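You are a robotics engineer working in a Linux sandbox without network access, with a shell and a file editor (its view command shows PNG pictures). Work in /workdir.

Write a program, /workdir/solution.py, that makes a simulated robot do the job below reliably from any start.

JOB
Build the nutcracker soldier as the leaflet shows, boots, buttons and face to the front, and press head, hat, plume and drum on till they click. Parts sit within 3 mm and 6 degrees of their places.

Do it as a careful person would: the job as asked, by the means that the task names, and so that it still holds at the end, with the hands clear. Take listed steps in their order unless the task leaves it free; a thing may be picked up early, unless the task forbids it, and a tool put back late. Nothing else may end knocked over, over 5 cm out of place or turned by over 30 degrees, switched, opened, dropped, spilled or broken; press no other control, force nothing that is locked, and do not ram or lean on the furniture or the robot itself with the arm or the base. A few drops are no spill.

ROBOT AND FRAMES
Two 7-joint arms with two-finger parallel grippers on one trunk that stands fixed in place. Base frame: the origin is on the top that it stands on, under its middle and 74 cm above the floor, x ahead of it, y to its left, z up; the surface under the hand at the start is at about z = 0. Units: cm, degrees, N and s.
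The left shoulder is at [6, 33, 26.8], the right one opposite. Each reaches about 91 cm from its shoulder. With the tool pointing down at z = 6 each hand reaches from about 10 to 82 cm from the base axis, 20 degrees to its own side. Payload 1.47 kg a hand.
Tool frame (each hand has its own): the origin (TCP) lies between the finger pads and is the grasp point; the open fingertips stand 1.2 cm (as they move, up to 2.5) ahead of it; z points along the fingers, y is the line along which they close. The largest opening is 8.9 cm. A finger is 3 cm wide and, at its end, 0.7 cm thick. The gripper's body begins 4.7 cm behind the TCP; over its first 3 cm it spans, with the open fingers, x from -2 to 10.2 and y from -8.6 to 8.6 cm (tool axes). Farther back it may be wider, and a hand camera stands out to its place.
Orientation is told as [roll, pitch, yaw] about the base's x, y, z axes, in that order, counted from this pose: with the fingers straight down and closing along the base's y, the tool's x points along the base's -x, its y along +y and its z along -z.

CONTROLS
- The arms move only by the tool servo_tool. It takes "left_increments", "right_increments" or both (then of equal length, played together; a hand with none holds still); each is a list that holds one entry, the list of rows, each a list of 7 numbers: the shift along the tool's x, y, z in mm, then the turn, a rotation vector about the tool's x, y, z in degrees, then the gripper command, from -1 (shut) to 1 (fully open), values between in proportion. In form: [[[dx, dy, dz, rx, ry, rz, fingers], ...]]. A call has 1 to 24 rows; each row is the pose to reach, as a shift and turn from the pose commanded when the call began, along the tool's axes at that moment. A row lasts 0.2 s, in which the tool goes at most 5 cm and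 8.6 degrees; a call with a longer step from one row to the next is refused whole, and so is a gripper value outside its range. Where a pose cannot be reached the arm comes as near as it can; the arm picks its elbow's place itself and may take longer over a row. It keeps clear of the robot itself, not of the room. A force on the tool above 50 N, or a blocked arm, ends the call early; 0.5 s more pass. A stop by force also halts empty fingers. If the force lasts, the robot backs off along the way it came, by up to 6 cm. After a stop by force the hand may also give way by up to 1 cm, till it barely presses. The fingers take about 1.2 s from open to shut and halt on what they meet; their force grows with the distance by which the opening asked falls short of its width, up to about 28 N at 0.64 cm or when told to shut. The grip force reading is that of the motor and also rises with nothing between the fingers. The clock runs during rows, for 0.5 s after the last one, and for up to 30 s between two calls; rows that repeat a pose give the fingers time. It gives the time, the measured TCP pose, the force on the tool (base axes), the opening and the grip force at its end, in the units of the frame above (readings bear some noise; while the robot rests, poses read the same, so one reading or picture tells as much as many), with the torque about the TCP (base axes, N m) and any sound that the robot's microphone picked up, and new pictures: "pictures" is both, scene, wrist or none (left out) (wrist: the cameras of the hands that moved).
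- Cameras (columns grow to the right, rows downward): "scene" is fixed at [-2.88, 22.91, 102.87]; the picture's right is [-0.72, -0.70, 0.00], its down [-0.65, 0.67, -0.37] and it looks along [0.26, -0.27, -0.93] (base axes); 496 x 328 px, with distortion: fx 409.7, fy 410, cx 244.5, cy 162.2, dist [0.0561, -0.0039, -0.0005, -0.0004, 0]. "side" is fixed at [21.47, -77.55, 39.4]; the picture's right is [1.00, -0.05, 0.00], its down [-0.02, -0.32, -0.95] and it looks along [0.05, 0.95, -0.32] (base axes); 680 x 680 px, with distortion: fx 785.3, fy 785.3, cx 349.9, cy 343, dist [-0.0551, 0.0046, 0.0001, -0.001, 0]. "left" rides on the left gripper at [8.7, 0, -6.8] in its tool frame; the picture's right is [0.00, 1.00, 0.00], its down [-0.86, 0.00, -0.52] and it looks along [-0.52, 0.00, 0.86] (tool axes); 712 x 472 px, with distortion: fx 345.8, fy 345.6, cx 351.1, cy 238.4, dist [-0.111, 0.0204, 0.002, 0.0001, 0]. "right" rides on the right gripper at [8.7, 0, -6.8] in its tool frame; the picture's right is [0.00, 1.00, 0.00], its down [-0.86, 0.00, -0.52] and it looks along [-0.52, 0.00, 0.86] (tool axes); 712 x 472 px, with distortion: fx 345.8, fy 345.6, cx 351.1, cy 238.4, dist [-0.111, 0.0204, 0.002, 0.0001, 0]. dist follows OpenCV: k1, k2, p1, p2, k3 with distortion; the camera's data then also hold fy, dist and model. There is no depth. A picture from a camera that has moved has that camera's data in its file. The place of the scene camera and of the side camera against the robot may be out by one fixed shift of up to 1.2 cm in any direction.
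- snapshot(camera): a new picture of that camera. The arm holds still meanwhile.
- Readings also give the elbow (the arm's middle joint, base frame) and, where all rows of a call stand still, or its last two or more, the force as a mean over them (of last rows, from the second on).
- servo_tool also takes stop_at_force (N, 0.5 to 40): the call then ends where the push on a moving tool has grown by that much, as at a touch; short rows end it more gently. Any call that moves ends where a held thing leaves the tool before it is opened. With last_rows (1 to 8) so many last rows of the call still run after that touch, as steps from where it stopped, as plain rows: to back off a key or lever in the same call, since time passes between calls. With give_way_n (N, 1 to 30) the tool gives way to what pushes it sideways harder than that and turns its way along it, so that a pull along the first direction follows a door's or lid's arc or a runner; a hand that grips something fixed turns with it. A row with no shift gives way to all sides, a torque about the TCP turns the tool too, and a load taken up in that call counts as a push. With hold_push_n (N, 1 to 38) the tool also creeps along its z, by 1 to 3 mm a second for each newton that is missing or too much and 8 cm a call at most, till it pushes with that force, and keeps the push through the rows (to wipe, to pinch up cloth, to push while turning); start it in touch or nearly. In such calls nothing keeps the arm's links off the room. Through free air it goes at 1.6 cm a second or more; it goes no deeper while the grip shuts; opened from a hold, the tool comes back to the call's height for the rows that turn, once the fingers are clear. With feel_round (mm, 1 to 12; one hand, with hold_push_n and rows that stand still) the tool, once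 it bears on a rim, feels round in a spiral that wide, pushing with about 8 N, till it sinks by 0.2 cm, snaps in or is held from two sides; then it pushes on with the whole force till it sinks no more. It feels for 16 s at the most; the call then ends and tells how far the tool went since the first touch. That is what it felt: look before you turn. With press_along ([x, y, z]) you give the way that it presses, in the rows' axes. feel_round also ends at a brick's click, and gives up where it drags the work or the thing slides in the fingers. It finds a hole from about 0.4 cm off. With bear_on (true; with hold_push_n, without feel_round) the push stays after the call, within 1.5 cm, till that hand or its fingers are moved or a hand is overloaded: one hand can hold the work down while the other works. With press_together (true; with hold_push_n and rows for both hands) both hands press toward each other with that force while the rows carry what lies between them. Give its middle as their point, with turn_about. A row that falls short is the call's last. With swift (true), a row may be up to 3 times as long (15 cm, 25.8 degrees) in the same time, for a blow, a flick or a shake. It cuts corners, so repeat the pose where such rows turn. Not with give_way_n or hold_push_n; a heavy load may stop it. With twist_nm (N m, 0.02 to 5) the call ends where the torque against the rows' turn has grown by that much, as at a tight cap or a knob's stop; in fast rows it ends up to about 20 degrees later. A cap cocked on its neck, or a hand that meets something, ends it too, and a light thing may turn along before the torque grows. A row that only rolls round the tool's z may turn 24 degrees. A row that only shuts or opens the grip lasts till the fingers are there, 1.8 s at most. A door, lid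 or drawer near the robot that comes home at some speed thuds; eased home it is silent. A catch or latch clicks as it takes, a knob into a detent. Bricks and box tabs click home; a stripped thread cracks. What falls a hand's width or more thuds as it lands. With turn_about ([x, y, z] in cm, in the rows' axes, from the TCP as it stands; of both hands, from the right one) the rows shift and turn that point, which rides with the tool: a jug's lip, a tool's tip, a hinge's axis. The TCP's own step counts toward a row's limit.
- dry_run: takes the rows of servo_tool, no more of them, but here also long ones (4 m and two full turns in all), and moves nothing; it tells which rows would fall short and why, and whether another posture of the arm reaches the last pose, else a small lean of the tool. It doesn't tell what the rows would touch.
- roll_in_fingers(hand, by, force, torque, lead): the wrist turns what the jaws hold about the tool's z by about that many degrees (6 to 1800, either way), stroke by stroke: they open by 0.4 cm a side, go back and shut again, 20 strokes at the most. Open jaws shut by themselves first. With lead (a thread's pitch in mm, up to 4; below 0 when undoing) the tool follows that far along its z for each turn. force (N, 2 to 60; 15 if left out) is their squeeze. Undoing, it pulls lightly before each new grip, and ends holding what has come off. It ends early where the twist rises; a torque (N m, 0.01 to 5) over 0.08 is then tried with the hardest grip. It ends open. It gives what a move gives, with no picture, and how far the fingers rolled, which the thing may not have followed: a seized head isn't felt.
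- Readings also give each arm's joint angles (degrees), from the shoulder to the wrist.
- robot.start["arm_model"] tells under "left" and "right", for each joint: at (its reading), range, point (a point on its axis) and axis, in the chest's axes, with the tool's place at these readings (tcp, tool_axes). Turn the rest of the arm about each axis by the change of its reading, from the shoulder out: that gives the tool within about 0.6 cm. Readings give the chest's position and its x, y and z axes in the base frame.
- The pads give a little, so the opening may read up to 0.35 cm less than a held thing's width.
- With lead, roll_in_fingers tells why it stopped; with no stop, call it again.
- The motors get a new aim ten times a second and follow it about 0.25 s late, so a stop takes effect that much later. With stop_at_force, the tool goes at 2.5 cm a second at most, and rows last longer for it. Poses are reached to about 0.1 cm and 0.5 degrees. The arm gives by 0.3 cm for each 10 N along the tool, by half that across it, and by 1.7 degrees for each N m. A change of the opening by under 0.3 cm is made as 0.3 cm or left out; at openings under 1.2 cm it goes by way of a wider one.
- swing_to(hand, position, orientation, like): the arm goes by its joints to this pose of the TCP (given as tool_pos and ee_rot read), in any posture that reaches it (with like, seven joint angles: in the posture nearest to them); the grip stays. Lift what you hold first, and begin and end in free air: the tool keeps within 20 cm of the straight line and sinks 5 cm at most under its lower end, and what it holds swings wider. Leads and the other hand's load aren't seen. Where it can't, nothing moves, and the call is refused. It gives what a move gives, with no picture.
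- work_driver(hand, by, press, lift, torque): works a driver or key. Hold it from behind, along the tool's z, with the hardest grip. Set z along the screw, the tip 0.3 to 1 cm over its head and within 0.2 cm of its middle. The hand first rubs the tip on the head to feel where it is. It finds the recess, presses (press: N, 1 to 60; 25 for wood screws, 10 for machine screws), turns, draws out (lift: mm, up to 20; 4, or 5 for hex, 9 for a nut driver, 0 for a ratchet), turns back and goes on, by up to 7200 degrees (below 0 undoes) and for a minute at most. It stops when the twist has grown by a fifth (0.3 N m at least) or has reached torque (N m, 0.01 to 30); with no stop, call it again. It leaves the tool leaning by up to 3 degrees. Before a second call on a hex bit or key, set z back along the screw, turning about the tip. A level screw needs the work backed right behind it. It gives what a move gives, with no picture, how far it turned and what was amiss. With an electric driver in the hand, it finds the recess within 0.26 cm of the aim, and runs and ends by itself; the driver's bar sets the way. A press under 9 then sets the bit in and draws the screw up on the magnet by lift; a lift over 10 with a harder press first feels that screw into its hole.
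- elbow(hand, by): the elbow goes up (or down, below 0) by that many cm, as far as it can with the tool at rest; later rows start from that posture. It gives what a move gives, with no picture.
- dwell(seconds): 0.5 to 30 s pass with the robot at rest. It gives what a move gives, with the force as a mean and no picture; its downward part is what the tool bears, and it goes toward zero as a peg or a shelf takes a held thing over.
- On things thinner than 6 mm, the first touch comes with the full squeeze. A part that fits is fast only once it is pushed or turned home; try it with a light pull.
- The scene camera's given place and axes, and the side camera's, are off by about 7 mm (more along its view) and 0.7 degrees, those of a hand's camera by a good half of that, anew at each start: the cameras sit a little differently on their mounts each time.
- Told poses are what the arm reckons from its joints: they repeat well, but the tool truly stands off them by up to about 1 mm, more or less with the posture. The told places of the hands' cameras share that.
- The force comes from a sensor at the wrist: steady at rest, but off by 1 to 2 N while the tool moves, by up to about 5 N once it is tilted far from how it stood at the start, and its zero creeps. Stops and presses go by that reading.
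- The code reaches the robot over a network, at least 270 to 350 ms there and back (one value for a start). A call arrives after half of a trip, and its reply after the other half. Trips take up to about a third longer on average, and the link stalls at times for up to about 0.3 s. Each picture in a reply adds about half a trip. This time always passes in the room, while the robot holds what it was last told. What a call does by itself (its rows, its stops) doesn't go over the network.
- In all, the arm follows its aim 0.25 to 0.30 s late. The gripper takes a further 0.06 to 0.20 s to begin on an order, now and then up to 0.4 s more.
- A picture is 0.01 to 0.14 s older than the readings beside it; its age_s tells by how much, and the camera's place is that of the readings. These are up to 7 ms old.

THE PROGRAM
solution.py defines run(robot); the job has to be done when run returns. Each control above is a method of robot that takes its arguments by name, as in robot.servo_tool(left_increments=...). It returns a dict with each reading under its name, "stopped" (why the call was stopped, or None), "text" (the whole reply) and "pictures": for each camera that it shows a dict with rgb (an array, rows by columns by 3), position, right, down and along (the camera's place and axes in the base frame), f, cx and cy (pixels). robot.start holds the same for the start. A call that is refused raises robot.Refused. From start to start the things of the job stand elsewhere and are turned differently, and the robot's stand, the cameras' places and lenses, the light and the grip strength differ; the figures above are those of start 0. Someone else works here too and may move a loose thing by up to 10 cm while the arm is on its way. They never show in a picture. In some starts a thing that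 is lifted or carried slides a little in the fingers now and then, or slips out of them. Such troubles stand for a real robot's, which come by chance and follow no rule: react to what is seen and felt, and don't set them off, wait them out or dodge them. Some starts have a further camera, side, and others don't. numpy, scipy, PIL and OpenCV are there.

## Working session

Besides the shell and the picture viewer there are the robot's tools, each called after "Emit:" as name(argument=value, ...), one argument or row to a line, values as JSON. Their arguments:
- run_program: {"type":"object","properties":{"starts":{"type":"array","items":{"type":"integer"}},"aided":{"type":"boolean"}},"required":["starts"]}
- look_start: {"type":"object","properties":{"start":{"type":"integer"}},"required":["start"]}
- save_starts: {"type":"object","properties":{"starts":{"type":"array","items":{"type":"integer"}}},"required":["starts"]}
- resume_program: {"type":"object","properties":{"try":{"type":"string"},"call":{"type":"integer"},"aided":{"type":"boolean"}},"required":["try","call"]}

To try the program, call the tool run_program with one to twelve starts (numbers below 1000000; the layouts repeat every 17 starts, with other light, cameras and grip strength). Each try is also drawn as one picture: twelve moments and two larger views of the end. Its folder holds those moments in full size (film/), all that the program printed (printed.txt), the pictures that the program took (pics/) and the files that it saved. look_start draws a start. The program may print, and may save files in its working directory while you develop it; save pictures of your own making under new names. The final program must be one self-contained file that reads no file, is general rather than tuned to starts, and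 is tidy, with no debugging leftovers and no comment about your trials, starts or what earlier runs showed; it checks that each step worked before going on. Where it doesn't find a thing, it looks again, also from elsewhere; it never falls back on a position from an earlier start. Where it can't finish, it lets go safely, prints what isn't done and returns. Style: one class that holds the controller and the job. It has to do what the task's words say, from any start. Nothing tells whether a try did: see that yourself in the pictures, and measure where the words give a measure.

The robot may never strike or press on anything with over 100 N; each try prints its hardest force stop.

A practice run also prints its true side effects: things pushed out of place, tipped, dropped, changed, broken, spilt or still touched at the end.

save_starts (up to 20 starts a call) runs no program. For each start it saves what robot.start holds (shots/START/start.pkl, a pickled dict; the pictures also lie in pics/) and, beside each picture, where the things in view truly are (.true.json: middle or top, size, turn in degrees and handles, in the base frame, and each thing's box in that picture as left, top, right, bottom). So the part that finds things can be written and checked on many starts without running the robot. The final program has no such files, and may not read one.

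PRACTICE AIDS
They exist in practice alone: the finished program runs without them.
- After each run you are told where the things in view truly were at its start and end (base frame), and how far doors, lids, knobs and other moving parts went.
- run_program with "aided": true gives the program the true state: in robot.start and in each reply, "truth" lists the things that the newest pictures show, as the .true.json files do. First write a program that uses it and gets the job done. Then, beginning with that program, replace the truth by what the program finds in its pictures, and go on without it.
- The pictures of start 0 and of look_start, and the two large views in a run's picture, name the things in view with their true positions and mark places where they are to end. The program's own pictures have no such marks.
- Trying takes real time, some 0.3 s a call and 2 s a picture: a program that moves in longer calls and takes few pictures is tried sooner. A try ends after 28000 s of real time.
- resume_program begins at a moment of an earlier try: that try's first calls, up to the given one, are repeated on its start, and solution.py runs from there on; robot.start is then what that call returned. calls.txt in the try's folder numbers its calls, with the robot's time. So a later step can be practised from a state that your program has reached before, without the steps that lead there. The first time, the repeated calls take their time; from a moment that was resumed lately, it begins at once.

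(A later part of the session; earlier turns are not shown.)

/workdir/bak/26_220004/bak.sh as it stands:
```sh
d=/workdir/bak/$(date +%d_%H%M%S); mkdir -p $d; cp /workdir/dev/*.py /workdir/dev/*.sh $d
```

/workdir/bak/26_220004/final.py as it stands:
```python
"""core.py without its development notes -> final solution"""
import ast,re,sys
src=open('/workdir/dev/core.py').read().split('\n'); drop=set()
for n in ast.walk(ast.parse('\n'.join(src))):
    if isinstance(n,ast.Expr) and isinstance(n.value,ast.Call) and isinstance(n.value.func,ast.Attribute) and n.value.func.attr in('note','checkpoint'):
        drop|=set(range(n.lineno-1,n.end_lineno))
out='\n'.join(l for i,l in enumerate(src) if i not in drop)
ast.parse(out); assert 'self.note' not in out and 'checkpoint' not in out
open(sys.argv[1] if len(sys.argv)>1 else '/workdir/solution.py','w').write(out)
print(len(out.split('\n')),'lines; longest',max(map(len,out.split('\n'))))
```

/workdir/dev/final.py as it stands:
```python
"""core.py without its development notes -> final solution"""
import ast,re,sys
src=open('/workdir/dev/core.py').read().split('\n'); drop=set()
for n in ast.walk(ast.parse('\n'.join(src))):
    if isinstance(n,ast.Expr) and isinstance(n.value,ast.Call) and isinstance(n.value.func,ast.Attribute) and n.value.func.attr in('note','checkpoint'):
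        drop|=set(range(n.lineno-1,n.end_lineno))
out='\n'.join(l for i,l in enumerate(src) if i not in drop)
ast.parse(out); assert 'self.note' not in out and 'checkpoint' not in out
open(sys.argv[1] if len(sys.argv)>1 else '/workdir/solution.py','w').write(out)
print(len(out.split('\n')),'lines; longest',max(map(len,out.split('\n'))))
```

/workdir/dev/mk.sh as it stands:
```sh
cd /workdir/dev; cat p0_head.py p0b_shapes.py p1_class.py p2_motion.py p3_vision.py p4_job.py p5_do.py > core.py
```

```bash
cd /workdir/dev; sh mk.sh; sh bak.sh; python final.py; grep -n "note(\|checkpoint\|truth\|open(\|pickle" ../solution.py | head; grep -n "print(" ../solution.py; cat > q69.py <<'E'
"""unused names in the final file"""
import ast,collections
src=open('/workdir/solution.py').read(); t=ast.parse(src)
loads=collections.Counter(n.id for n in ast.walk(t) if isinstance(n,ast.Name) and isinstance(n.ctx,ast.Load))
attrs=collections.Counter(n.attr for n in ast.walk(t) if isinstance(n,ast.Attribute) and isinstance(n.ctx,ast.Load))
for n in t.body:
    if isinstance(n,ast.Assign):
        for m in ast.walk(n.targets[0]):
            if isinstance(m,ast.Name) and not loads[m.id]: print('unused const',m.id)
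    if isinstance(n,(ast.Import,ast.ImportFrom)):
        for a in n.names:
            if not loads[a.asname or a.name]: print('unused import',a.name)
for n in ast.walk(t):
    if isinstance(n,ast.FunctionDef):
        if not loads[n.name] and not attrs[n.name]: print('unused def',n.name)
        st={m.id for m in ast.walk(n) if isinstance(m,ast.Name) and isinstance(m.ctx,ast.Store)}|{a.arg for a in n.args.args}
        ld={m.id for m in ast.walk(n) if isinstance(m,ast.Name) and isinstance(m.ctx,ast.Load)}
        if st-ld-{'_','self'}: print('unused local',n.name,st-ld-{'_','self'})
print([n.name for n in ast.walk(t) if isinstance(n,ast.ClassDef)])
E
python q69.py; sed -n 1,36p ../solution.py; cd /tmp && python -c "
import importlib.util as u; s=u.spec_from_file_location('s','/workdir/solution.py'); m=u.module_from_spec(s); s.loader.exec_module(m); print('imports', m.run)"
```

```text
2463 lines; longest 120
1003:                    print(f"The {thing.kind} slipped out of the fingers.")
1698:            print(f"The {thing.kind} slid in the fingers.")
2117:                print(f"The {thing.kind} did not go in.")
2277:        print(f"The {thing.kind} " + ("is not true yet." if self.crooked(thing) else "has not clicked yet."))
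2332:            print(f"The {part.kind} has come out of its seat.")
2449:        print("Not done: " + ", ".join(undone) if undone else "The soldier is built.")
2456:            print("A call was refused:", refusal)
unused local exposed {'row'}
unused def run
unused def __init__
['Builder']
"""Builds the nutcracker soldier with two arms.

Lengths are in cm and angles in degrees. Poses are 4 x 4 matrices in the base frame. In a
part's own frame z runs up its axis from its lowest point and its front faces -y.
"""
from itertools import product
from types import SimpleNamespace as Record

import cv2
import numpy as np
from scipy import ndimage
from scipy.spatial import ConvexHull
from scipy.spatial.distance import cdist
from scipy.spatial.transform import Rotation

HANDS = ("left", "right")
OTHER = {"left": "right", "right": "left"}
X, Y, Z = np.eye(3)
TOOL_DOWN = np.diag([-1.0, 1.0, -1.0, 1.0])
FULL_OPENING = 8.9
TRAVEL_FLOOR = 30.0  # a hand and its load swing above this height
HAND_MARGIN = 0.7    # room wanted round the body of a hand
PAD_BALL = 0.36      # radius of the balls that cover the pads of the fingers
ARM_MARGIN = 1.5     # room wanted round the links of an arm
SELF_MARGIN = 1.6    # the robot keeps its hands about this far from its stand
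MARGINAL = 20.0      # the cost of a path that is only good enough when a plan has no other
PARKED = np.array([80.0, -6.0, -135.0, 38.0, 0.0, 135.0, 0.0])  # joints: high up on the arm's own side
TABLE_MIDDLE, TABLE_HALF = np.array([27.0, 8.0]), np.array([33.0, 48.0])

# Paints. ROOM is any dull colour, ANY is any colour at all, and the last two are patterns.
TABLE, GREEN, RED, BLUE, BLACK, WHITE, GOLD, WOOD, SKIN, HOLE, ROOM, ANY, BUSY, BRUSHES = range(14)

# A paint's colour as logarithms against the table's: lightness, red/green and blue/green.
# Then its spread in lightness, in depth of colour and in hue.
COLOURS = np.array([[-0.03, 0.002, -0.003, 0.20, 0.04, 0.025], [-0.38, -0.45, -0.30, 0.32, 0.17, 0.05],
                    [-0.60, 0.95, 0.04, 0.34, 0.25, 0.07], [-0.65, -0.21, 0.31, 0.27, 0.16, 0.06],
imports <function run at 0x7f0a64b9a7a0>
```

```bash
cd /workdir; wc -l solution.py; cat dev/chk.py; ls; grep -n "def exposed" -A32 solution.py
```

```text
2462 solution.py
"""stdin lines: start px py pyaw | leg x y yaw | leg | coat | arm | arm | staff x y | head x y yaw | hat x y | plume x y | drum x y"""
from rp import *
for line in sys.stdin:
    if not line.strip(): continue
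    f=[list(map(float,p.split())) for p in line.split('|')]
    names=['leg','leg','coat','arm','arm','staff','head','hat','plume','drum']; T={}
    for k,v in zip(names,f[1:]): T.setdefault(k,[]).append(v)
    F=shift(*f[0][1:3])@turn(Z,f[0][3]); G={'plinth':F}; out=[]
    for k,seats in STEPS.items():
        for s in seats:
            G[k]=g=G[s.base]@s.offset; c=transform(g,[*OFF.get(k,(0,0)),SHAPES[k].height/2])
            q=min(T[k],key=lambda q:np.linalg.norm(c[:2]-q[:2])); d=np.linalg.norm(q[:2]-c[:2])
            y=wrap(q[2]-np.degrees(np.arctan2(g[1,0],g[0,0]))) if len(q)>2 else 0
            out.append('%s %.2f%s'%(k,d,'/%.0f'%y if len(q)>2 else ''))
    print(int(f[0][0]),' '.join(out))
bak
dev
pics
runs
shots
solution.py
start0
view
311:def exposed(solids, points):
312-    """From which of the directions (d, n) no solid hides the points."""
313-    hidden = np.zeros((len(DIRECTIONS), len(points)), bool)
314-    for one in solids:
315-        outside = (points @ one.planes[:, :3].T + one.planes[:, 3]).astype(np.float32)
316-        for row, rate in zip(hidden, DIRECTIONS @ one.planes[:, :3].T + 1e-5):
317-            crossing = -outside / rate
318-            row |= crossing[:, rate < 0].max(1, initial=0) < crossing[:, rate > 0].min(1)
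319-    return ~hidden
320-
321-
322-def sampled(solids, whole, grain):
323-    """Points about a grain apart on the bare surface of some solids of a whole."""
324-    random = np.random.default_rng(0)
325-    surface = []
326-    for one in solids:
327-        areas = np.linalg.norm(np.cross(*(one.triangles[:, 1:] - one.triangles[:, :1]).swapaxes(0, 1)), axis=1) / 2
328-        face = np.searchsorted(np.cumsum(areas), np.arange(grain ** 2 / 2, areas.sum(), grain ** 2))
329-        points = np.einsum("ni,nij->nj", random.dirichlet([1, 1, 1], len(face)), one.triangles[face])
330-        bare = (distance_to(whole, points + 0.03 * one.normals[face]) > 0.028) & (one.paint != ANY)
331-        surface.append(np.column_stack([points, one.normals[face], np.full(len(face), one.paint)])[bare])
332-    surface = np.vstack(surface)
333-    return Record(grain=grain, points=surface[:, :3], normals=surface[:, 3:6], paints=surface[:, 6].astype(int),
334-                  exposed=exposed(whole, surface[:, :3] + 0.08 * surface[:, 3:6]))
335-
336-
337-def shape(body, bounds, key, balls=(), marks=(), grain=0.45, **traits):
338-    """A kind of thing.
339-
340-    body: how it looks. marks: what on the body shows which way it is turned. bounds: the room it
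341-    takes. key: a paint and the height on its axis where that paint stands out. balls: (x, y, z,
342-    radius) that cover it while it is carried.
343-    """
```

Emit:
run_program(
  starts=[145,146,147,148,149,150,151,152,153,154],
)

```text
start 145: the program ran to its end; ended at 1019 s after 345 calls; force stops 0; side effects: none; picture: runs/037_start145/film.png
truly, at the start (base frame, cm): nutcracker plinth middle [37.0, 6.9, 1.6], turned 22.0 degrees; booted leg middle [45.8, 37.7, 1.1], turned 26.0 degrees; booted leg middle [43.7, 35.9, 4.8], turned -116.0 degrees; soldier coat middle [16.5, 0.2, 3.9], turned -53.0 degrees; soldier arm middle [20.3, 21.2, 3.7], turned 20.0 degrees; soldier arm middle [33.3, 18.8, 3.7], turned -90.0 degrees; gilt staff middle [36.0, 28.8, 8.3], turned -87.0 degrees; soldier head middle [19.0, -15.4, 1.9], turned -175.0 degrees; soldier hat middle [42.7, -8.6, 1.9], turned -5.0 degrees; hat plume middle [35.5, 34.7, 3.2], turned -87.0 degrees; toy drum middle [43.9, -14.9, 1.4], turned -93.0 degrees; drying rack middle [28.6, 31.3, 1.2], turned -87.0 degrees; nutcracker leaflet middle [60.1, 8.9, 13.3], turned -91.0 degrees; art brush middle [39.0, 58.2, 12.6], turned -72.0 degrees; art brush middle [40.0, 58.8, 12.6], turned -40.0 degrees; art brush middle [40.5, 60.5, 12.6], turned 8.0 degrees
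truly, at the end (base frame, cm): nutcracker plinth middle [37.2, 6.8, 1.6], turned 23.0 degrees; booted leg middle [35.9, 6.6, 5.3], turned 22.0 degrees; booted leg middle [38.2, 7.6, 5.3], turned 22.0 degrees; soldier coat middle [36.9, 7.6, 12.7], turned 24.0 degrees; soldier arm middle [34.4, 6.4, 11.6], turned -156.0 degrees; soldier arm middle [39.4, 8.7, 11.6], turned 24.0 degrees; gilt staff middle [32.5, 3.5, 8.2], turned -69.0 degrees; soldier head middle [37.0, 7.3, 17.8], turned 25.0 degrees; soldier hat middle [36.9, 7.6, 20.9], turned -70.0 degrees; hat plume middle [36.9, 7.6, 23.6], turned -170.0 degrees; toy drum middle [42.2, 5.9, 3.2], turned 140.0 degrees
The coat is not true yet.
The head has not clicked yet.
The soldier is built.

start 146: the program ran to its end; ended at 1191 s after 425 calls; force stops 0; side effects: none; picture: runs/037_start146/film.png
truly, at the start (base frame, cm): nutcracker plinth middle [27.0, 8.0, 1.6], turned -110.0 degrees; booted leg middle [36.8, 47.7, 1.1], turned 154.0 degrees; booted leg middle [25.6, 24.3, 4.8], turned -32.0 degrees; soldier coat middle [14.5, 1.6, 3.9], turned -159.0 degrees; soldier arm middle [5.6, 22.0, 3.7], turned -87.0 degrees; soldier arm middle [7.8, 15.2, 3.7], turned -139.0 degrees; gilt staff middle [31.5, 29.5, 8.3], turned -86.0 degrees; soldier head middle [7.6, -17.7, 1.9], turned -180.0 degrees; soldier hat middle [30.9, -8.4, 1.9], turned -109.0 degrees; hat plume middle [30.9, 35.3, 3.2], turned -86.0 degrees; toy drum middle [31.3, -19.8, 1.4], turned -73.0 degrees; nutcracker leaflet middle [50.0, 10.2, 13.3], turned -92.0 degrees; art brush middle [29.0, 58.2, 12.6], turned -72.0 degrees; art brush middle [30.0, 58.8, 12.6], turned -40.0 degrees; art brush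 middle [30.5, 60.5, 12.6], turned 8.0 degrees; art brush middle [29.8, 61.5, 12.5], turned 5.0 degrees
truly, at the end (base frame, cm): nutcracker plinth middle [27.1, 8.1, 1.6], turned -110.0 degrees; booted leg middle [26.9, 6.8, 5.3], turned -111.0 degrees; booted leg middle [27.8, 9.2, 5.3], turned -111.0 degrees; soldier coat middle [27.9, 7.8, 12.7], turned -110.0 degrees; soldier arm middle [28.9, 10.3, 11.6], turned 70.0 degrees; soldier arm middle [27.0, 5.3, 11.6], turned -110.0 degrees; gilt staff middle [27.9, 13.8, 8.2], turned 80.0 degrees; soldier head middle [27.6, 7.9, 17.8], turned -108.0 degrees; soldier hat middle [27.9, 7.8, 20.9], turned -141.0 degrees; hat plume middle [27.9, 7.8, 23.6], turned -167.0 degrees; toy drum middle [23.0, 5.0, 3.2], turned 97.0 degrees
The coat slid in the fingers.
The head has not clicked yet.
The arm is not true yet.
The staff is not true yet.
The staff is not true yet.
The drum slid in the fingers.
The arm is not true yet.
The soldier is built.

start 147: the program ran to its end; ended at 1513 s after 504 calls; force stops 0; side effects: none; picture: runs/037_start147/film.png
truly, at the start (base frame, cm): nutcracker plinth middle [37.8, 7.6, 1.6], turned 8.0 degrees; booted leg middle [20.6, 44.2, 1.0], turned -176.0 degrees; booted leg middle [19.1, 21.4, 1.1], turned -167.0 degrees; soldier coat middle [41.3, 21.6, 3.9], turned 24.0 degrees; soldier arm middle [25.1, 50.5, 3.7], turned -143.0 degrees; soldier arm middle [14.3, 24.8, 3.7], turned -147.0 degrees; gilt staff middle [39.9, 30.2, 8.3], turned -90.0 degrees; soldier head middle [24.1, -18.0, 1.9], turned 114.0 degrees; soldier hat middle [26.0, -5.2, 1.9], turned 45.0 degrees; hat plume middle [39.7, 36.1, 3.2], turned -90.0 degrees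; toy drum middle [34.3, -16.7, 1.4], turned -162.0 degrees; art brush middle [39.0, 58.2, 12.6], turned -72.0 degrees; art brush middle [40.0, 58.8, 12.6], turned -40.0 degrees; art brush middle [40.5, 60.5, 12.6], turned 8.0 degrees; art brush middle [39.8, 61.5, 12.5], turned 5.0 degrees; tall glass middle [38.3, 60.1, 7.5], turned -90.0 degrees
truly, at the end (base frame, cm): nutcracker plinth middle [37.4, 7.3, 1.6], turned 8.0 degrees; booted leg middle [36.2, 7.4, 5.3], turned 9.0 degrees; booted leg middle [38.7, 7.8, 5.3], turned 15.0 degrees; soldier coat middle [37.3, 8.1, 12.7], turned 8.0 degrees; soldier arm middle [40.1, 8.6, 11.6], turned 10.0 degrees; soldier arm middle [34.7, 7.7, 11.6], turned -172.0 degrees; gilt staff middle [32.1, 5.3, 8.2], turned -69.0 degrees; soldier head middle [37.4, 7.8, 17.8], turned 10.0 degrees; soldier hat middle [37.3, 8.1, 20.9], turned -48.0 degrees; hat plume middle [37.3, 8.1, 23.6], turned 100.0 degrees; toy drum middle [42.1, 5.2, 3.2], turned -108.0 degrees
The leg slid in the fingers.
The leg slid in the fingers.
The arm is not true yet.
The arm is not true yet.
The arm is not true yet.
The arm is not true yet.
The arm is not true yet.
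The arm is not true yet.
The arm is not true yet.
The arm is not true yet.
The arm is not true yet.
The head has not clicked yet.
The leg is not true yet.
The leg is not true yet.
The leg is not true yet.
The leg is not true yet.
The leg is not true yet.
The leg is not true yet.
The leg is not true yet.
The arm is not true yet.
The staff is not true yet.
Not done: one leg

start 148: the program ran to its end; ended at 763 s after 263 calls; force stops 0; side effects: none; picture: runs/037_start148/film.png
truly, at the start (base frame, cm): nutcracker plinth middle [38.0, -0.9, 1.6], turned 2.0 degrees; booted leg middle [30.1, 18.5, 2.8], turned 41.0 degrees; booted leg middle [52.9, 33.1, 4.8], turned 140.0 degrees; soldier coat middle [21.5, -7.9, 3.9], turned -105.0 degrees; soldier arm middle [21.3, 34.7, 3.7], turned -50.0 degrees; soldier arm middle [46.2, 11.4, 3.7], turned 32.0 degrees; gilt staff middle [43.7, 24.1, 8.3], turned -90.0 degrees; soldier head middle [17.4, -16.4, 2.6], turned -105.0 degrees; soldier hat middle [45.2, -12.6, 1.9], turned -88.0 degrees; hat plume middle [43.5, 30.0, 3.2], turned -90.0 degrees; toy drum middle [26.6, -20.9, 1.4], turned -83.0 degrees; art brush middle [44.0, 53.2, 12.6], turned -72.0 degrees; drying rack middle [36.5, 27.0, 1.2], turned -90.0 degrees; art brush middle [45.0, 53.8, 12.6], turned -40.0 degrees; art brush middle [45.5, 55.5, 12.6], turned 8.0 degrees; art brush middle [44.8, 56.5, 12.5], turned 5.0 degrees
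truly, at the end (base frame, cm): nutcracker plinth middle [38.2, -1.0, 1.6], turned 2.0 degrees; booted leg middle [39.4, -0.7, 5.3], turned 0.0 degrees; booted leg middle [36.9, -0.8, 5.3], turned 3.0 degrees; soldier coat middle [38.2, -0.2, 12.7], turned 2.0 degrees; soldier arm middle [35.5, -0.3, 11.6], turned -177.0 degrees; soldier arm middle [40.8, -0.1, 11.6], turned 2.0 degrees; gilt staff middle [32.6, -2.4, 8.2], turned 161.0 degrees; soldier head middle [38.2, -0.4, 17.8], turned 2.0 degrees; soldier hat middle [38.2, -0.2, 20.9], turned -11.0 degrees; hat plume middle [38.2, -0.2, 23.6], turned 107.0 degrees; toy drum middle [42.6, -3.6, 3.2], turned -172.0 degrees
The head has not clicked yet.
The staff is not true yet.
The arm is not true yet.
The soldier is built.

start 149: the program ran to its end; ended at 880 s after 305 calls; force stops 0; side effects: none; picture: runs/037_start149/film.png
truly, at the start (base frame, cm): nutcracker plinth middle [18.6, 8.8, 1.6], turned 1.0 degrees; booted leg middle [32.1, 42.8, 3.3], turned 31.0 degrees; booted leg middle [37.4, 25.4, 4.8], turned 71.0 degrees; soldier coat middle [42.5, -21.6, 3.9], turned -164.0 degrees; soldier arm middle [43.4, 38.2, 3.7], turned -71.0 degrees; soldier arm middle [22.7, 20.8, 3.7], turned -75.0 degrees; gilt staff middle [33.7, 34.1, 8.3], turned -90.0 degrees; soldier head middle [22.4, -17.0, 1.9], turned 100.0 degrees; soldier hat middle [18.3, -4.4, 1.9], turned -90.0 degrees; hat plume middle [33.5, 39.9, 3.2], turned -91.0 degrees; toy drum middle [18.0, -11.5, 1.4], turned -57.0 degrees; art brush middle [34.0, 63.2, 12.6], turned -72.0 degrees; art brush middle [35.0, 63.8, 12.6], turned -40.0 degrees; art brush middle [35.5, 65.5, 12.6], turned 8.0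 degrees; art brush middle [34.8, 66.5, 12.5], turned 5.0 degrees; nutcracker leaflet middle [51.6, 6.3, 13.3], turned -92.0 degrees
truly, at the end (base frame, cm): nutcracker plinth middle [18.6, 8.7, 1.6], turned 2.0 degrees; booted leg middle [19.9, 9.0, 5.3], turned 2.0 degrees; booted leg middle [17.4, 8.9, 5.3], turned 2.0 degrees; soldier coat middle [18.6, 9.5, 12.7], turned 1.0 degrees; soldier arm middle [21.2, 9.6, 11.6], turned 1.0 degrees; soldier arm middle [15.9, 9.5, 11.6], turned 179.0 degrees; gilt staff middle [13.0, 7.3, 8.2], turned -179.0 degrees; soldier head middle [18.6, 9.2, 17.8], turned 3.0 degrees; soldier hat middle [18.6, 9.5, 20.9], turned -72.0 degrees; hat plume middle [18.6, 9.5, 23.6], turned 167.0 degrees; toy drum middle [23.0, 6.0, 3.2], turned -70.0 degrees
The head has not clicked yet.
The arm is not true yet.
The arm is not true yet.
The staff is not true yet.
The staff is not true yet.
The soldier is built.

start 150: the program ran to its end; ended at 1443 s after 508 calls; force stops 0; side effects: none; picture: runs/037_start150/film.png
truly, at the start (base frame, cm): nutcracker plinth middle [35.3, 14.5, 1.6], turned 93.0 degrees; booted leg middle [53.7, 33.4, 1.1], turned -3.0 degrees; booted leg middle [24.4, 32.6, 4.8], turned 16.0 degrees; soldier coat middle [31.1, -22.8, 3.9], turned -101.0 degrees; soldier arm middle [19.9, 12.3, 3.7], turned -112.0 degrees; soldier arm middle [48.0, 22.3, 3.7], turned 29.0 degrees; gilt staff middle [35.7, 35.7, 8.3], turned -100.0 degrees; soldier head middle [30.7, -11.3, 1.9], turned -165.0 degrees; soldier hat middle [48.0, 4.4, 1.9], turned -155.0 degrees; hat plume middle [36.6, 41.6, 3.2], turned -100.0 degrees; toy drum middle [46.9, -13.6, 1.4], turned -107.0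 degrees; art brush middle [44.0, 63.2, 12.6], turned -72.0 degrees; art brush middle [45.0, 63.8, 12.6], turned -40.0 degrees; art brush middle [45.5, 65.5, 12.6], turned 8.0 degrees; art brush middle [44.8, 66.5, 12.5], turned 5.0 degrees; tall glass middle [43.3, 65.1, 7.5], turned -90.0 degrees
truly, at the end (base frame, cm): nutcracker plinth middle [35.3, 14.5, 1.6], turned 93.0 degrees; booted leg middle [35.1, 13.2, 5.3], turned 94.0 degrees; booted leg middle [35.0, 15.7, 5.3], turned 93.0 degrees; soldier coat middle [34.5, 14.4, 12.7], turned 93.0 degrees; soldier arm middle [34.8, 11.8, 11.6], turned -87.0 degrees; soldier arm middle [34.3, 17.1, 11.6], turned 92.0 degrees; gilt staff middle [36.9, 9.0, 8.2], turned -23.0 degrees; soldier head middle [34.8, 14.5, 17.8], turned 95.0 degrees; soldier hat middle [34.5, 14.4, 20.9], turned -136.0 degrees; hat plume middle [34.5, 14.4, 23.6], turned 62.0 degrees; toy drum middle [37.9, 19.0, 3.2], turned 76.0 degrees
The leg slid in the fingers.
The coat slid in the fingers.
The arm slipped out of the fingers.
The arm is not true yet.
The head has not clicked yet.
The arm is not true yet.
The staff did not go in.
The staff did not go in.
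The arm is not true yet.
The arm is not true yet.
The soldier is built.

start 151: the program ran to its end; ended at 942 s after 309 calls; force stops 0; side effects: none; picture: runs/037_start151/film.png
truly, at the start (base frame, cm): nutcracker plinth middle [44.2, 13.6, 1.6], turned 70.0 degrees; booted leg middle [15.2, 44.2, 1.1], turned -100.0 degrees; booted leg middle [34.3, 49.0, 4.8], turned 25.0 degrees; soldier coat middle [12.2, -0.4, 3.9], turned 75.0 degrees; soldier arm middle [28.7, 16.2, 3.7], turned 5.0 degrees; soldier arm middle [50.6, 25.9, 3.7], turned 162.0 degrees; gilt staff middle [48.8, 35.8, 8.3], turned -98.0 degrees; soldier head middle [31.1, -12.7, 1.9], turned -13.0 degrees; soldier hat middle [48.2, -4.2, 1.9], turned 110.0 degrees; hat plume middle [49.5, 41.7, 3.2], turned -98.0 degrees; toy drum middle [39.1, -10.7, 1.4], turned -60.0 degrees; art brush middle [44.0, 63.2, 12.6], turned -72.0 degrees; art brush middle [45.0, 63.8, 12.6], turned -40.0 degrees; art brush middle [45.5, 65.5, 12.6], turned 8.0 degrees; art brush middle [44.8, 66.5, 12.5], turned 5.0 degrees; drying rack middle [42.2, 39.7, 1.2], turned -98.0 degrees
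truly, at the end (base frame, cm): nutcracker plinth middle [44.2, 13.3, 1.6], turned 70.0 degrees; booted leg middle [43.5, 12.3, 5.3], turned 69.0 degrees; booted leg middle [44.4, 14.6, 5.3], turned 70.0 degrees; soldier coat middle [43.4, 13.6, 12.7], turned 70.0 degrees; soldier arm middle [42.5, 11.2, 11.6], turned -110.0 degrees; soldier arm middle [44.3, 16.1, 11.6], turned 70.0 degrees; gilt staff middle [43.4, 7.7, 8.2], turned 144.0 degrees; soldier head middle [43.7, 13.5, 17.8], turned 70.0 degrees; soldier hat middle [43.4, 13.6, 20.9], turned 59.0 degrees; hat plume middle [43.4, 13.6, 23.6], turned 70.0 degrees; toy drum middle [48.3, 16.4, 3.2], turned 10.0 degrees
The head has not clicked yet.
The staff is not true yet.
The staff is not true yet.
The staff is not true yet.
The arm is not true yet.
The arm is not true yet.
The soldier is built.

start 152: the program ran to its end; ended at 1117 s after 378 calls; force stops 0; side effects: none; picture: runs/037_start152/film.png
truly, at the start (base frame, cm): nutcracker plinth middle [20.3, -2.7, 1.6], turned 157.0 degrees; booted leg middle [19.6, 13.9, 1.0], turned -1.0 degrees; booted leg middle [35.7, 35.7, 1.0], turned 161.0 degrees; soldier coat middle [11.7, 12.1, 3.9], turned -93.0 degrees; soldier arm middle [5.0, 14.3, 3.7], turned -119.0 degrees; soldier arm middle [48.1, 31.7, 3.7], turned 125.0 degrees; gilt staff middle [34.1, 21.1, 8.3], turned -98.0 degrees; soldier head middle [24.5, -14.8, 2.6], turned -125.0 degrees; soldier hat middle [35.3, -10.9, 1.9], turned -75.0 degrees; hat plume middle [34.8, 27.0, 3.2], turned -98.0 degrees; toy drum middle [19.5, -22.2, 1.4], turned -113.0 degrees; nutcracker leaflet middle [52.2, 5.2, 13.3], turned -84.0 degrees; drying rack middle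 [27.4, 24.9, 1.2], turned -98.0 degrees; art brush middle [34.0, 53.2, 12.6], turned -72.0 degrees; art brush middle [35.0, 53.8, 12.6], turned -40.0 degrees; wood stain tin middle [31.5, -44.0, 5.9], turned -105.0 degrees
truly, at the end (base frame, cm): nutcracker plinth middle [20.3, -2.7, 1.6], turned 157.0 degrees; booted leg middle [19.1, -2.5, 5.3], turned 156.0 degrees; booted leg middle [21.4, -3.5, 5.3], turned 158.0 degrees; soldier coat middle [20.0, -3.5, 12.7], turned 158.0 degrees; soldier arm middle [17.5, -2.6, 11.6], turned 157.0 degrees; soldier arm middle [22.5, -4.6, 11.6], turned -24.0 degrees; gilt staff middle [25.9, -3.8, 8.2], turned 140.0 degrees; soldier head middle [20.1, -3.3, 17.8], turned 158.0 degrees; soldier hat middle [20.0, -3.5, 20.9], turned 67.0 degrees; hat plume middle [20.0, -3.5, 23.6], turned 174.0 degrees; toy drum middle [17.4, 1.5, 3.2], turned -76.0 degrees
The leg is not true yet.
The arm did not go in.
The head has not clicked yet.
The arm is not true yet.
The staff is not true yet.
The soldier is built.

start 153: the program ran to its end; ended at 1960 s after 700 calls; force stops 0; side effects: none; picture: runs/037_start153/film.png
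truly, at the start (base frame, cm): nutcracker plinth middle [27.9, 0.7, 1.6], turned -99.0 degrees; booted leg middle [27.8, 38.4, 1.1], turned 180.0 degrees; booted leg middle [21.4, 11.7, 4.8], turned -87.0 degrees; soldier coat middle [13.2, -0.2, 3.9], turned -19.0 degrees; soldier arm middle [4.2, 7.6, 3.7], turned 60.0 degrees; soldier arm middle [20.4, 35.2, 0.7], turned -81.0 degrees; gilt staff middle [28.7, 19.1, 8.3], turned -90.0 degrees; soldier head middle [18.4, -24.3, 2.6], turned -114.0 degrees; soldier hat middle [13.3, -13.8, 1.9], turned -120.0 degrees; hat plume middle [28.5, 25.0, 3.2], turned -90.0 degrees; toy drum middle [35.1, -27.6, 1.4], turned -72.0 degrees; nutcracker leaflet middle [50.3, 3.5, 13.3], turned -91.0 degrees; art brush middle [29.0, 48.2, 12.6], turned -72.0 degrees; art brush middle [30.0, 48.8, 12.6], turned -40.0 degrees; drying rack middle [21.5, 22.0, 1.2], turned -90.0 degrees; art brush middle [30.5, 50.5, 12.6], turned 8.0 degrees
truly, at the end (base frame, cm): nutcracker plinth middle [28.6, -1.2, 1.6], turned -102.0 degrees; booted leg middle [28.6, -2.5, 5.3], turned -104.0 degrees; booted leg middle [29.1, -0.1, 5.3], turned -101.0 degrees; soldier coat middle [29.4, -1.4, 12.7], turned -105.0 degrees; soldier arm middle [30.1, 1.2, 11.6], turned 75.0 degrees; soldier arm middle [28.8, -4.0, 11.6], turned -104.0 degrees; gilt staff middle [28.6, 4.5, 8.2], turned 144.0 degrees; soldier head middle [29.1, -1.3, 17.8], turned -105.0 degrees; soldier hat middle [29.4, -1.4, 20.9], turned -39.0 degrees; hat plume middle [29.4, -1.4, 23.6], turned 16.0 degrees; toy drum middle [25.0, -4.8, 3.2], turned -42.0 degrees
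The head has not clicked yet.
The arm is not true yet.
The leg is not true yet.
The staff did not go in.
The staff did not go in.
The staff slipped out of the fingers.
The arm is not true yet.
The arm is not true yet.
The staff has come out of its seat.
The staff slid in the fingers.
The staff is not true yet.
The staff is not true yet.
The staff is not true yet.
The staff is not true yet.
The staff is not true yet.
The arm is not true yet.
The soldier is built.

start 154: the program ran to its end; ended at 1315 s after 432 calls; force stops 0; side effects: none; picture: runs/037_start154/film.png
truly, at the start (base frame, cm): nutcracker plinth middle [38.7, -1.9, 1.6], turned -80.0 degrees; booted leg middle [46.2, 21.0, 1.1], turned 170.0 degrees; booted leg middle [18.6, 22.6, 4.8], turned -32.0 degrees; soldier coat middle [13.8, 5.1, 3.9], turned -91.0 degrees; soldier arm middle [21.7, 6.0, 3.7], turned 104.0 degrees; soldier arm middle [29.1, 38.7, 3.7], turned 48.0 degrees; gilt staff middle [42.2, 25.1, 8.3], turned -88.0 degrees; soldier head middle [25.3, -11.0, 1.9], turned -147.0 degrees; soldier hat middle [40.5, -14.4, 1.9], turned -161.0 degrees; hat plume middle [41.8, 30.9, 3.2], turned -88.0 degrees; toy drum middle [29.6, -22.5, 1.4], turned -117.0 degrees; nutcracker leaflet middle [57.6, 7.2, 13.3], turned -89.0 degrees; drying rack middle [34.9, 27.7, 1.2], turned -88.0 degrees; wood stain tin middle [36.5, -44.0, 5.9], turned -105.0 degrees; art brush middle [39.0, 53.2, 12.6], turned -72.0 degrees; art brush middle [40.0, 53.8, 12.6], turned -40.0 degrees
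truly, at the end (base frame, cm): nutcracker plinth middle [38.7, -1.8, 1.6], turned -79.0 degrees; booted leg middle [39.2, -3.0, 5.3], turned -80.0 degrees; booted leg middle [38.8, -0.5, 5.3], turned -79.0 degrees; soldier coat middle [39.5, -1.6, 12.7], turned -79.0 degrees; soldier arm middle [38.9, 1.0, 11.6], turned 101.0 degrees; soldier arm middle [40.1, -4.3, 11.6], turned -79.0 degrees; gilt staff middle [36.5, 3.5, 8.2], turned -98.0 degrees; soldier head middle [39.3, -1.7, 17.8], turned -79.0 degrees; soldier hat middle [39.5, -1.6, 20.9], turned -29.0 degrees; hat plume middle [39.5, -1.6, 23.6], turned 86.0 degrees; toy drum middle [36.8, -6.5, 3.2], turned 118.0 degrees
The head has not clicked yet.
The arm is not true yet.
The arm is not true yet.
The arm is not true yet.
The staff is not true yet.
The staff is not true yet.
The soldier is built.
```

```bash
cd /workdir/dev; export OMP_NUM_THREADS=1 OPENBLAS_NUM_THREADS=1; python chk.py <<'E'
145 37.2 6.8 23|35.9 6.6 22|38.2 7.6 22|36.9 7.6 24|34.4 6.4 -156|39.4 8.7 24|32.5 3.5|37.0 7.3 25|36.9 7.6|36.9 7.6|42.2 5.9
146 27.1 8.1 -110|26.9 6.8 -111|27.8 9.2 -111|27.9 7.8 -110|28.9 10.3 70|27.0 5.3 -110|27.9 13.8|27.6 7.9 -108|27.9 7.8|27.9 7.8|23.0 5.0
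147 37.4 7.3 8|36.2 7.4 9|38.7 7.8 15|37.3 8.1 8|40.1 8.6 10|34.7 7.7 -172|32.1 5.3|37.4 7.8 10|37.3 8.1|37.3 8.1|42.1 5.2
148 38.2 -1.0 2|39.4 -0.7 0|36.9 -0.8 3|38.2 -0.2 2|35.5 -0.3 -177|40.8 -0.1 2|32.6 -2.4|38.2 -0.4 2|38.2 -0.2|38.2 -0.2|42.6 -3.6
149 18.6 8.7 2|19.9 9.0 2|17.4 8.9 2|18.6 9.5 1|21.2 9.6 1|15.9 9.5 179|13.0 7.3|18.6 9.2 3|18.6 9.5|18.6 9.5|23.0 6.0
150 35.3 14.5 93|35.1 13.2 94|35.0 15.7 93|34.5 14.4 93|34.8 11.8 -87|34.3 17.1 92|36.9 9.0|34.8 14.5 95|34.5 14.4|34.5 14.4|37.9 19.0
151 44.2 13.3 70|43.5 12.3 69|44.4 14.6 70|43.4 13.6 70|42.5 11.2 -110|44.3 16.1 70|43.4 7.7|43.7 13.5 70|43.4 13.6|43.4 13.6|48.3 16.4
152 20.3 -2.7 157|19.1 -2.5 156|21.4 -3.5 158|20.0 -3.5 158|17.5 -2.6 157|22.5 -4.6 -24|25.9 -3.8|20.1 -3.3 158|20.0 -3.5|20.0 -3.5|17.4 1.5
153 28.6 -1.2 -102|28.6 -2.5 -104|29.1 -0.1 -101|29.4 -1.4 -105|30.1 1.2 75|28.8 -4.0 -104|28.6 4.5|29.1 -1.3 -105|29.4 -1.4|29.4 -1.4|25.0 -4.8
154 38.7 -1.8 -79|39.2 -3.0 -80|38.8 -0.5 -79|39.5 -1.6 -79|38.9 1.0 101|40.1 -4.3 -79|36.5 3.5|39.3 -1.7 -79|39.5 -1.6|39.5 -1.6|36.8 -6.5
E
cp ../solution.py final_037.py; cat ../runs/037_start147/printed.txt; wc -l ../runs/037_start147/calls.txt
```

```text
145 leg 0.05/-1 leg 0.03/-1 coat 0.06/1 arm 0.16/1 arm 0.12/1 head 0.02/2 hat 0.06 plume 0.06 staff 0.02 drum 0.05
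146 leg 0.06/-1 leg 0.03/-1 coat 0.05/0 arm 0.07/0 arm 0.15/0 head 0.03/2 hat 0.05 plume 0.05 staff 0.03 drum 0.02
147 leg 0.11/7 leg 0.08/1 coat 0.01/0 arm 0.24/2 arm 0.04/0 head 0.10/2 hat 0.01 plume 0.01 staff 0.08 drum 0.09
148 leg 0.06/-2 leg 0.07/1 coat 0.03/0 arm 0.01/0 arm 0.03/1 head 0.04/0 hat 0.03 plume 0.03 staff 0.05 drum 0.05
149 leg 0.08/0 leg 0.08/0 coat 0.03/-1 arm 0.01/-1 arm 0.10/-3 head 0.06/1 hat 0.03 plume 0.03 staff 0.05 drum 0.05
150 leg 0.07/0 leg 0.05/1 coat 0.06/0 arm 0.06/-1 arm 0.16/0 head 0.07/2 hat 0.06 plume 0.06 staff 0.11 drum 0.07
151 leg 0.06/0 leg 0.07/-1 coat 0.05/0 arm 0.07/0 arm 0.12/0 head 0.03/0 hat 0.05 plume 0.05 staff 0.07 drum 0.02
152 leg 0.07/-1 leg 0.08/1 coat 0.06/1 arm 0.20/0 arm 0.16/-1 head 0.09/1 hat 0.06 plume 0.06 staff 0.03 drum 0.07
153 leg 0.04/-2 leg 0.08/1 coat 0.04/-3 arm 0.06/-2 arm 0.17/-3 head 0.05/-3 hat 0.04 plume 0.04 staff 0.03 drum 0.04
154 leg 0.04/-1 leg 0.05/0 coat 0.05/0 arm 0.13/0 arm 0.10/0 head 0.05/0 hat 0.05 plume 0.05 staff 0.06 drum 0.06
The leg slid in the fingers.
The leg slid in the fingers.
The arm is not true yet.
The arm is not true yet.
The arm is not true yet.
The arm is not true yet.
The arm is not true yet.
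The arm is not true yet.
The arm is not true yet.
The arm is not true yet.
The arm is not true yet.
The head has not clicked yet.
The leg is not true yet.
The leg is not true yet.
The leg is not true yet.
The leg is not true yet.
The leg is not true yet.
The leg is not true yet.
The leg is not true yet.
The arm is not true yet.
The staff is not true yet.
Not done: one leg
500 ../runs/037_start147/calls.txt
```

View /workdir/runs/037_start147/film.png

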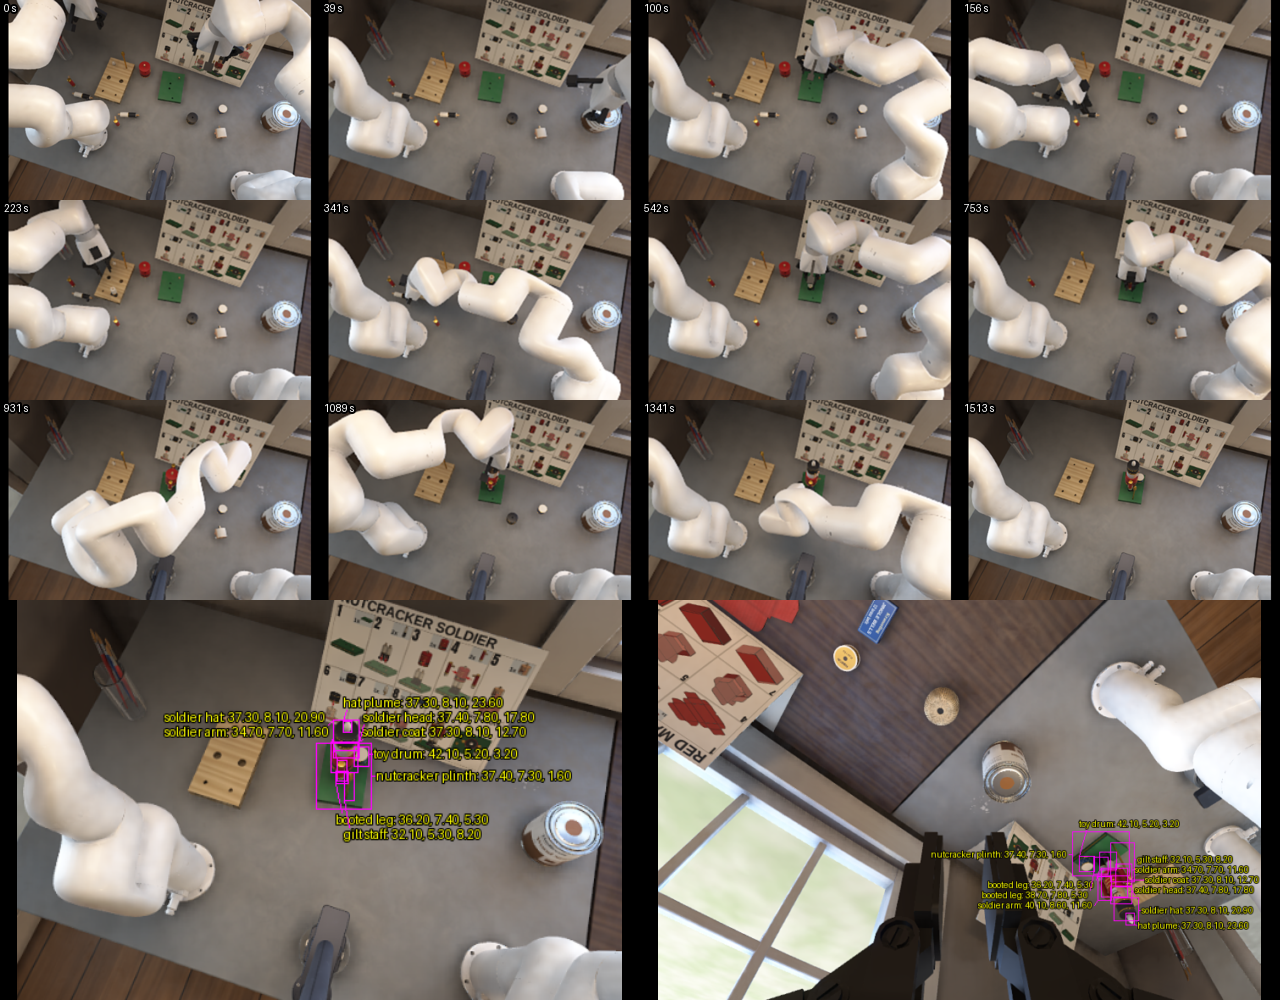

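```bash
cd /workdir/dev; wc -l p*.py; grep -n "    def " p4_job.py p5_do.py; cat stub.py
```

```text
   278 p0_head.py
   478 p0b_shapes.py
    22 p1_class.py
   412 p2_motion.py
   327 p3_vision.py
   385 p4_job.py
   591 p5_do.py
  2493 total
p4_job.py:3:    def picture(self, hand):
p4_job.py:8:    def observe(self, hand):
p4_job.py:19:    def has_moved(self, thing, view):
p4_job.py:30:    def edges_shown(self, thing, view):
p4_job.py:37:    def refind(self, thing, views, within, decoys=()):
p4_job.py:50:    def look_for(self, thing, views, within, decoys=()):
p4_job.py:73:    def middle(thing):
p4_job.py:76:    def lost_things(self):
p4_job.py:79:    def views_of(self, target, headings, slope=55, distance=26, hands=HANDS):
p4_job.py:97:    def all_round(self):
p4_job.py:100:    def recover(self):
p4_job.py:115:    def facing(self, thing):
p4_job.py:120:    def study(self, thing):
p4_job.py:138:    def inspect(self, thing, view):
p4_job.py:145:    def held(self, thing, slack=TAKEN):
p4_job.py:153:    def measure_grip(self, thing):
p4_job.py:163:    def check_grip(self, thing, view):
p4_job.py:191:    def slipped_poses(self, thing, before, pivot, view, shown):
p4_job.py:206:    def check_base(self, seat, view):
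p4_job.py:221:    def survey_views(self, hand, stations):
p4_job.py:232:    def survey(self):
p4_job.py:239:    def goal(self, seat):
p4_job.py:242:    def way_out(self, seat):
p4_job.py:245:    def tightness(self, tools, thing, wider, least):
p4_job.py:253:    def pick_paths(self, thing, tools):
p4_job.py:261:    def place_paths(self, seat, tools):
p4_job.py:271:    def path_costs(self, hand, thing, paths, wider):
p4_job.py:283:    def plan_transfer(self, thing, seats):
p4_job.py:323:    def open_spots(self, thing):
p4_job.py:330:    def stands(self, thing):
p4_job.py:339:    def beds(self, thing):
p4_job.py:347:    def plan_from(self, thing, pose, seats):
p4_job.py:354:    def plan_step(self, thing, seats):
p4_job.py:372:    def first_of(self, parts, seats):
p5_do.py:3:    def start_of(self, hand, paths, costs):
p5_do.py:9:    def back_off(self, hand, distance):
p5_do.py:12:    def take(self, thing, plan):
p5_do.py:48:    def centred(self, thing):
p5_do.py:56:    def let_go(self, thing, pose):
p5_do.py:67:    def deviation(self, part, seat):
p5_do.py:73:    def sits_in(self, part, seat):
p5_do.py:77:    def short_of(self, part, seat):
p5_do.py:82:    def carry_to(self, thing, seats):
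p5_do.py:94:    def line_up(self, thing, seat, twirl, offset):
p5_do.py:113:    def lower_in(self, thing, seat, home):
p5_do.py:131:    def slide_in(self, thing, seat, home):
p5_do.py:155:    def press(self, hand, home, most):
p5_do.py:167:    def put(self, thing, seats):
p5_do.py:197:    def set_down(self, thing):
p5_do.py:212:    def empty_hands(self):
p5_do.py:224:    def deliver(self, thing, seat):
p5_do.py:245:    def reach_for(self, thing, paths, costs, opening, least=0.15):
p5_do.py:274:    def pushes(self, thing):
p5_do.py:292:    def pushing_poses(self, floor):
p5_do.py:303:    def shove(self, thing):
p5_do.py:327:    def press_with_fingertips(self, thing):
p5_do.py:340:    def nudge(self, arm):
p5_do.py:361:    def stand_up(self, staff):
p5_do.py:381:    def straighten(self, thing):
p5_do.py:397:    def correct(self, thing):
p5_do.py:412:    def audit(self, thing):
p5_do.py:429:    def best_fit(self, part, poses, views):
p5_do.py:440:    def measure(self, part, views):
p5_do.py:471:    def crooked(self, part):
p5_do.py:479:    def needs_work(self, part):
p5_do.py:482:    def transfer(self, thing, seats):
p5_do.py:497:    def work_on(self, thing, seats):
p5_do.py:510:    def look_round(self):
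p5_do.py:528:    def pending(self):
p5_do.py:534:    def next_part(self):
p5_do.py:542:    def build(self):
p5_do.py:559:    def see_through(self, thing, seats):
p5_do.py:570:    def finish(self):
p5_do.py:580:    def do_job(self):
import sys
sys.path.insert(0,'/workdir/dev')
from dev import run
```

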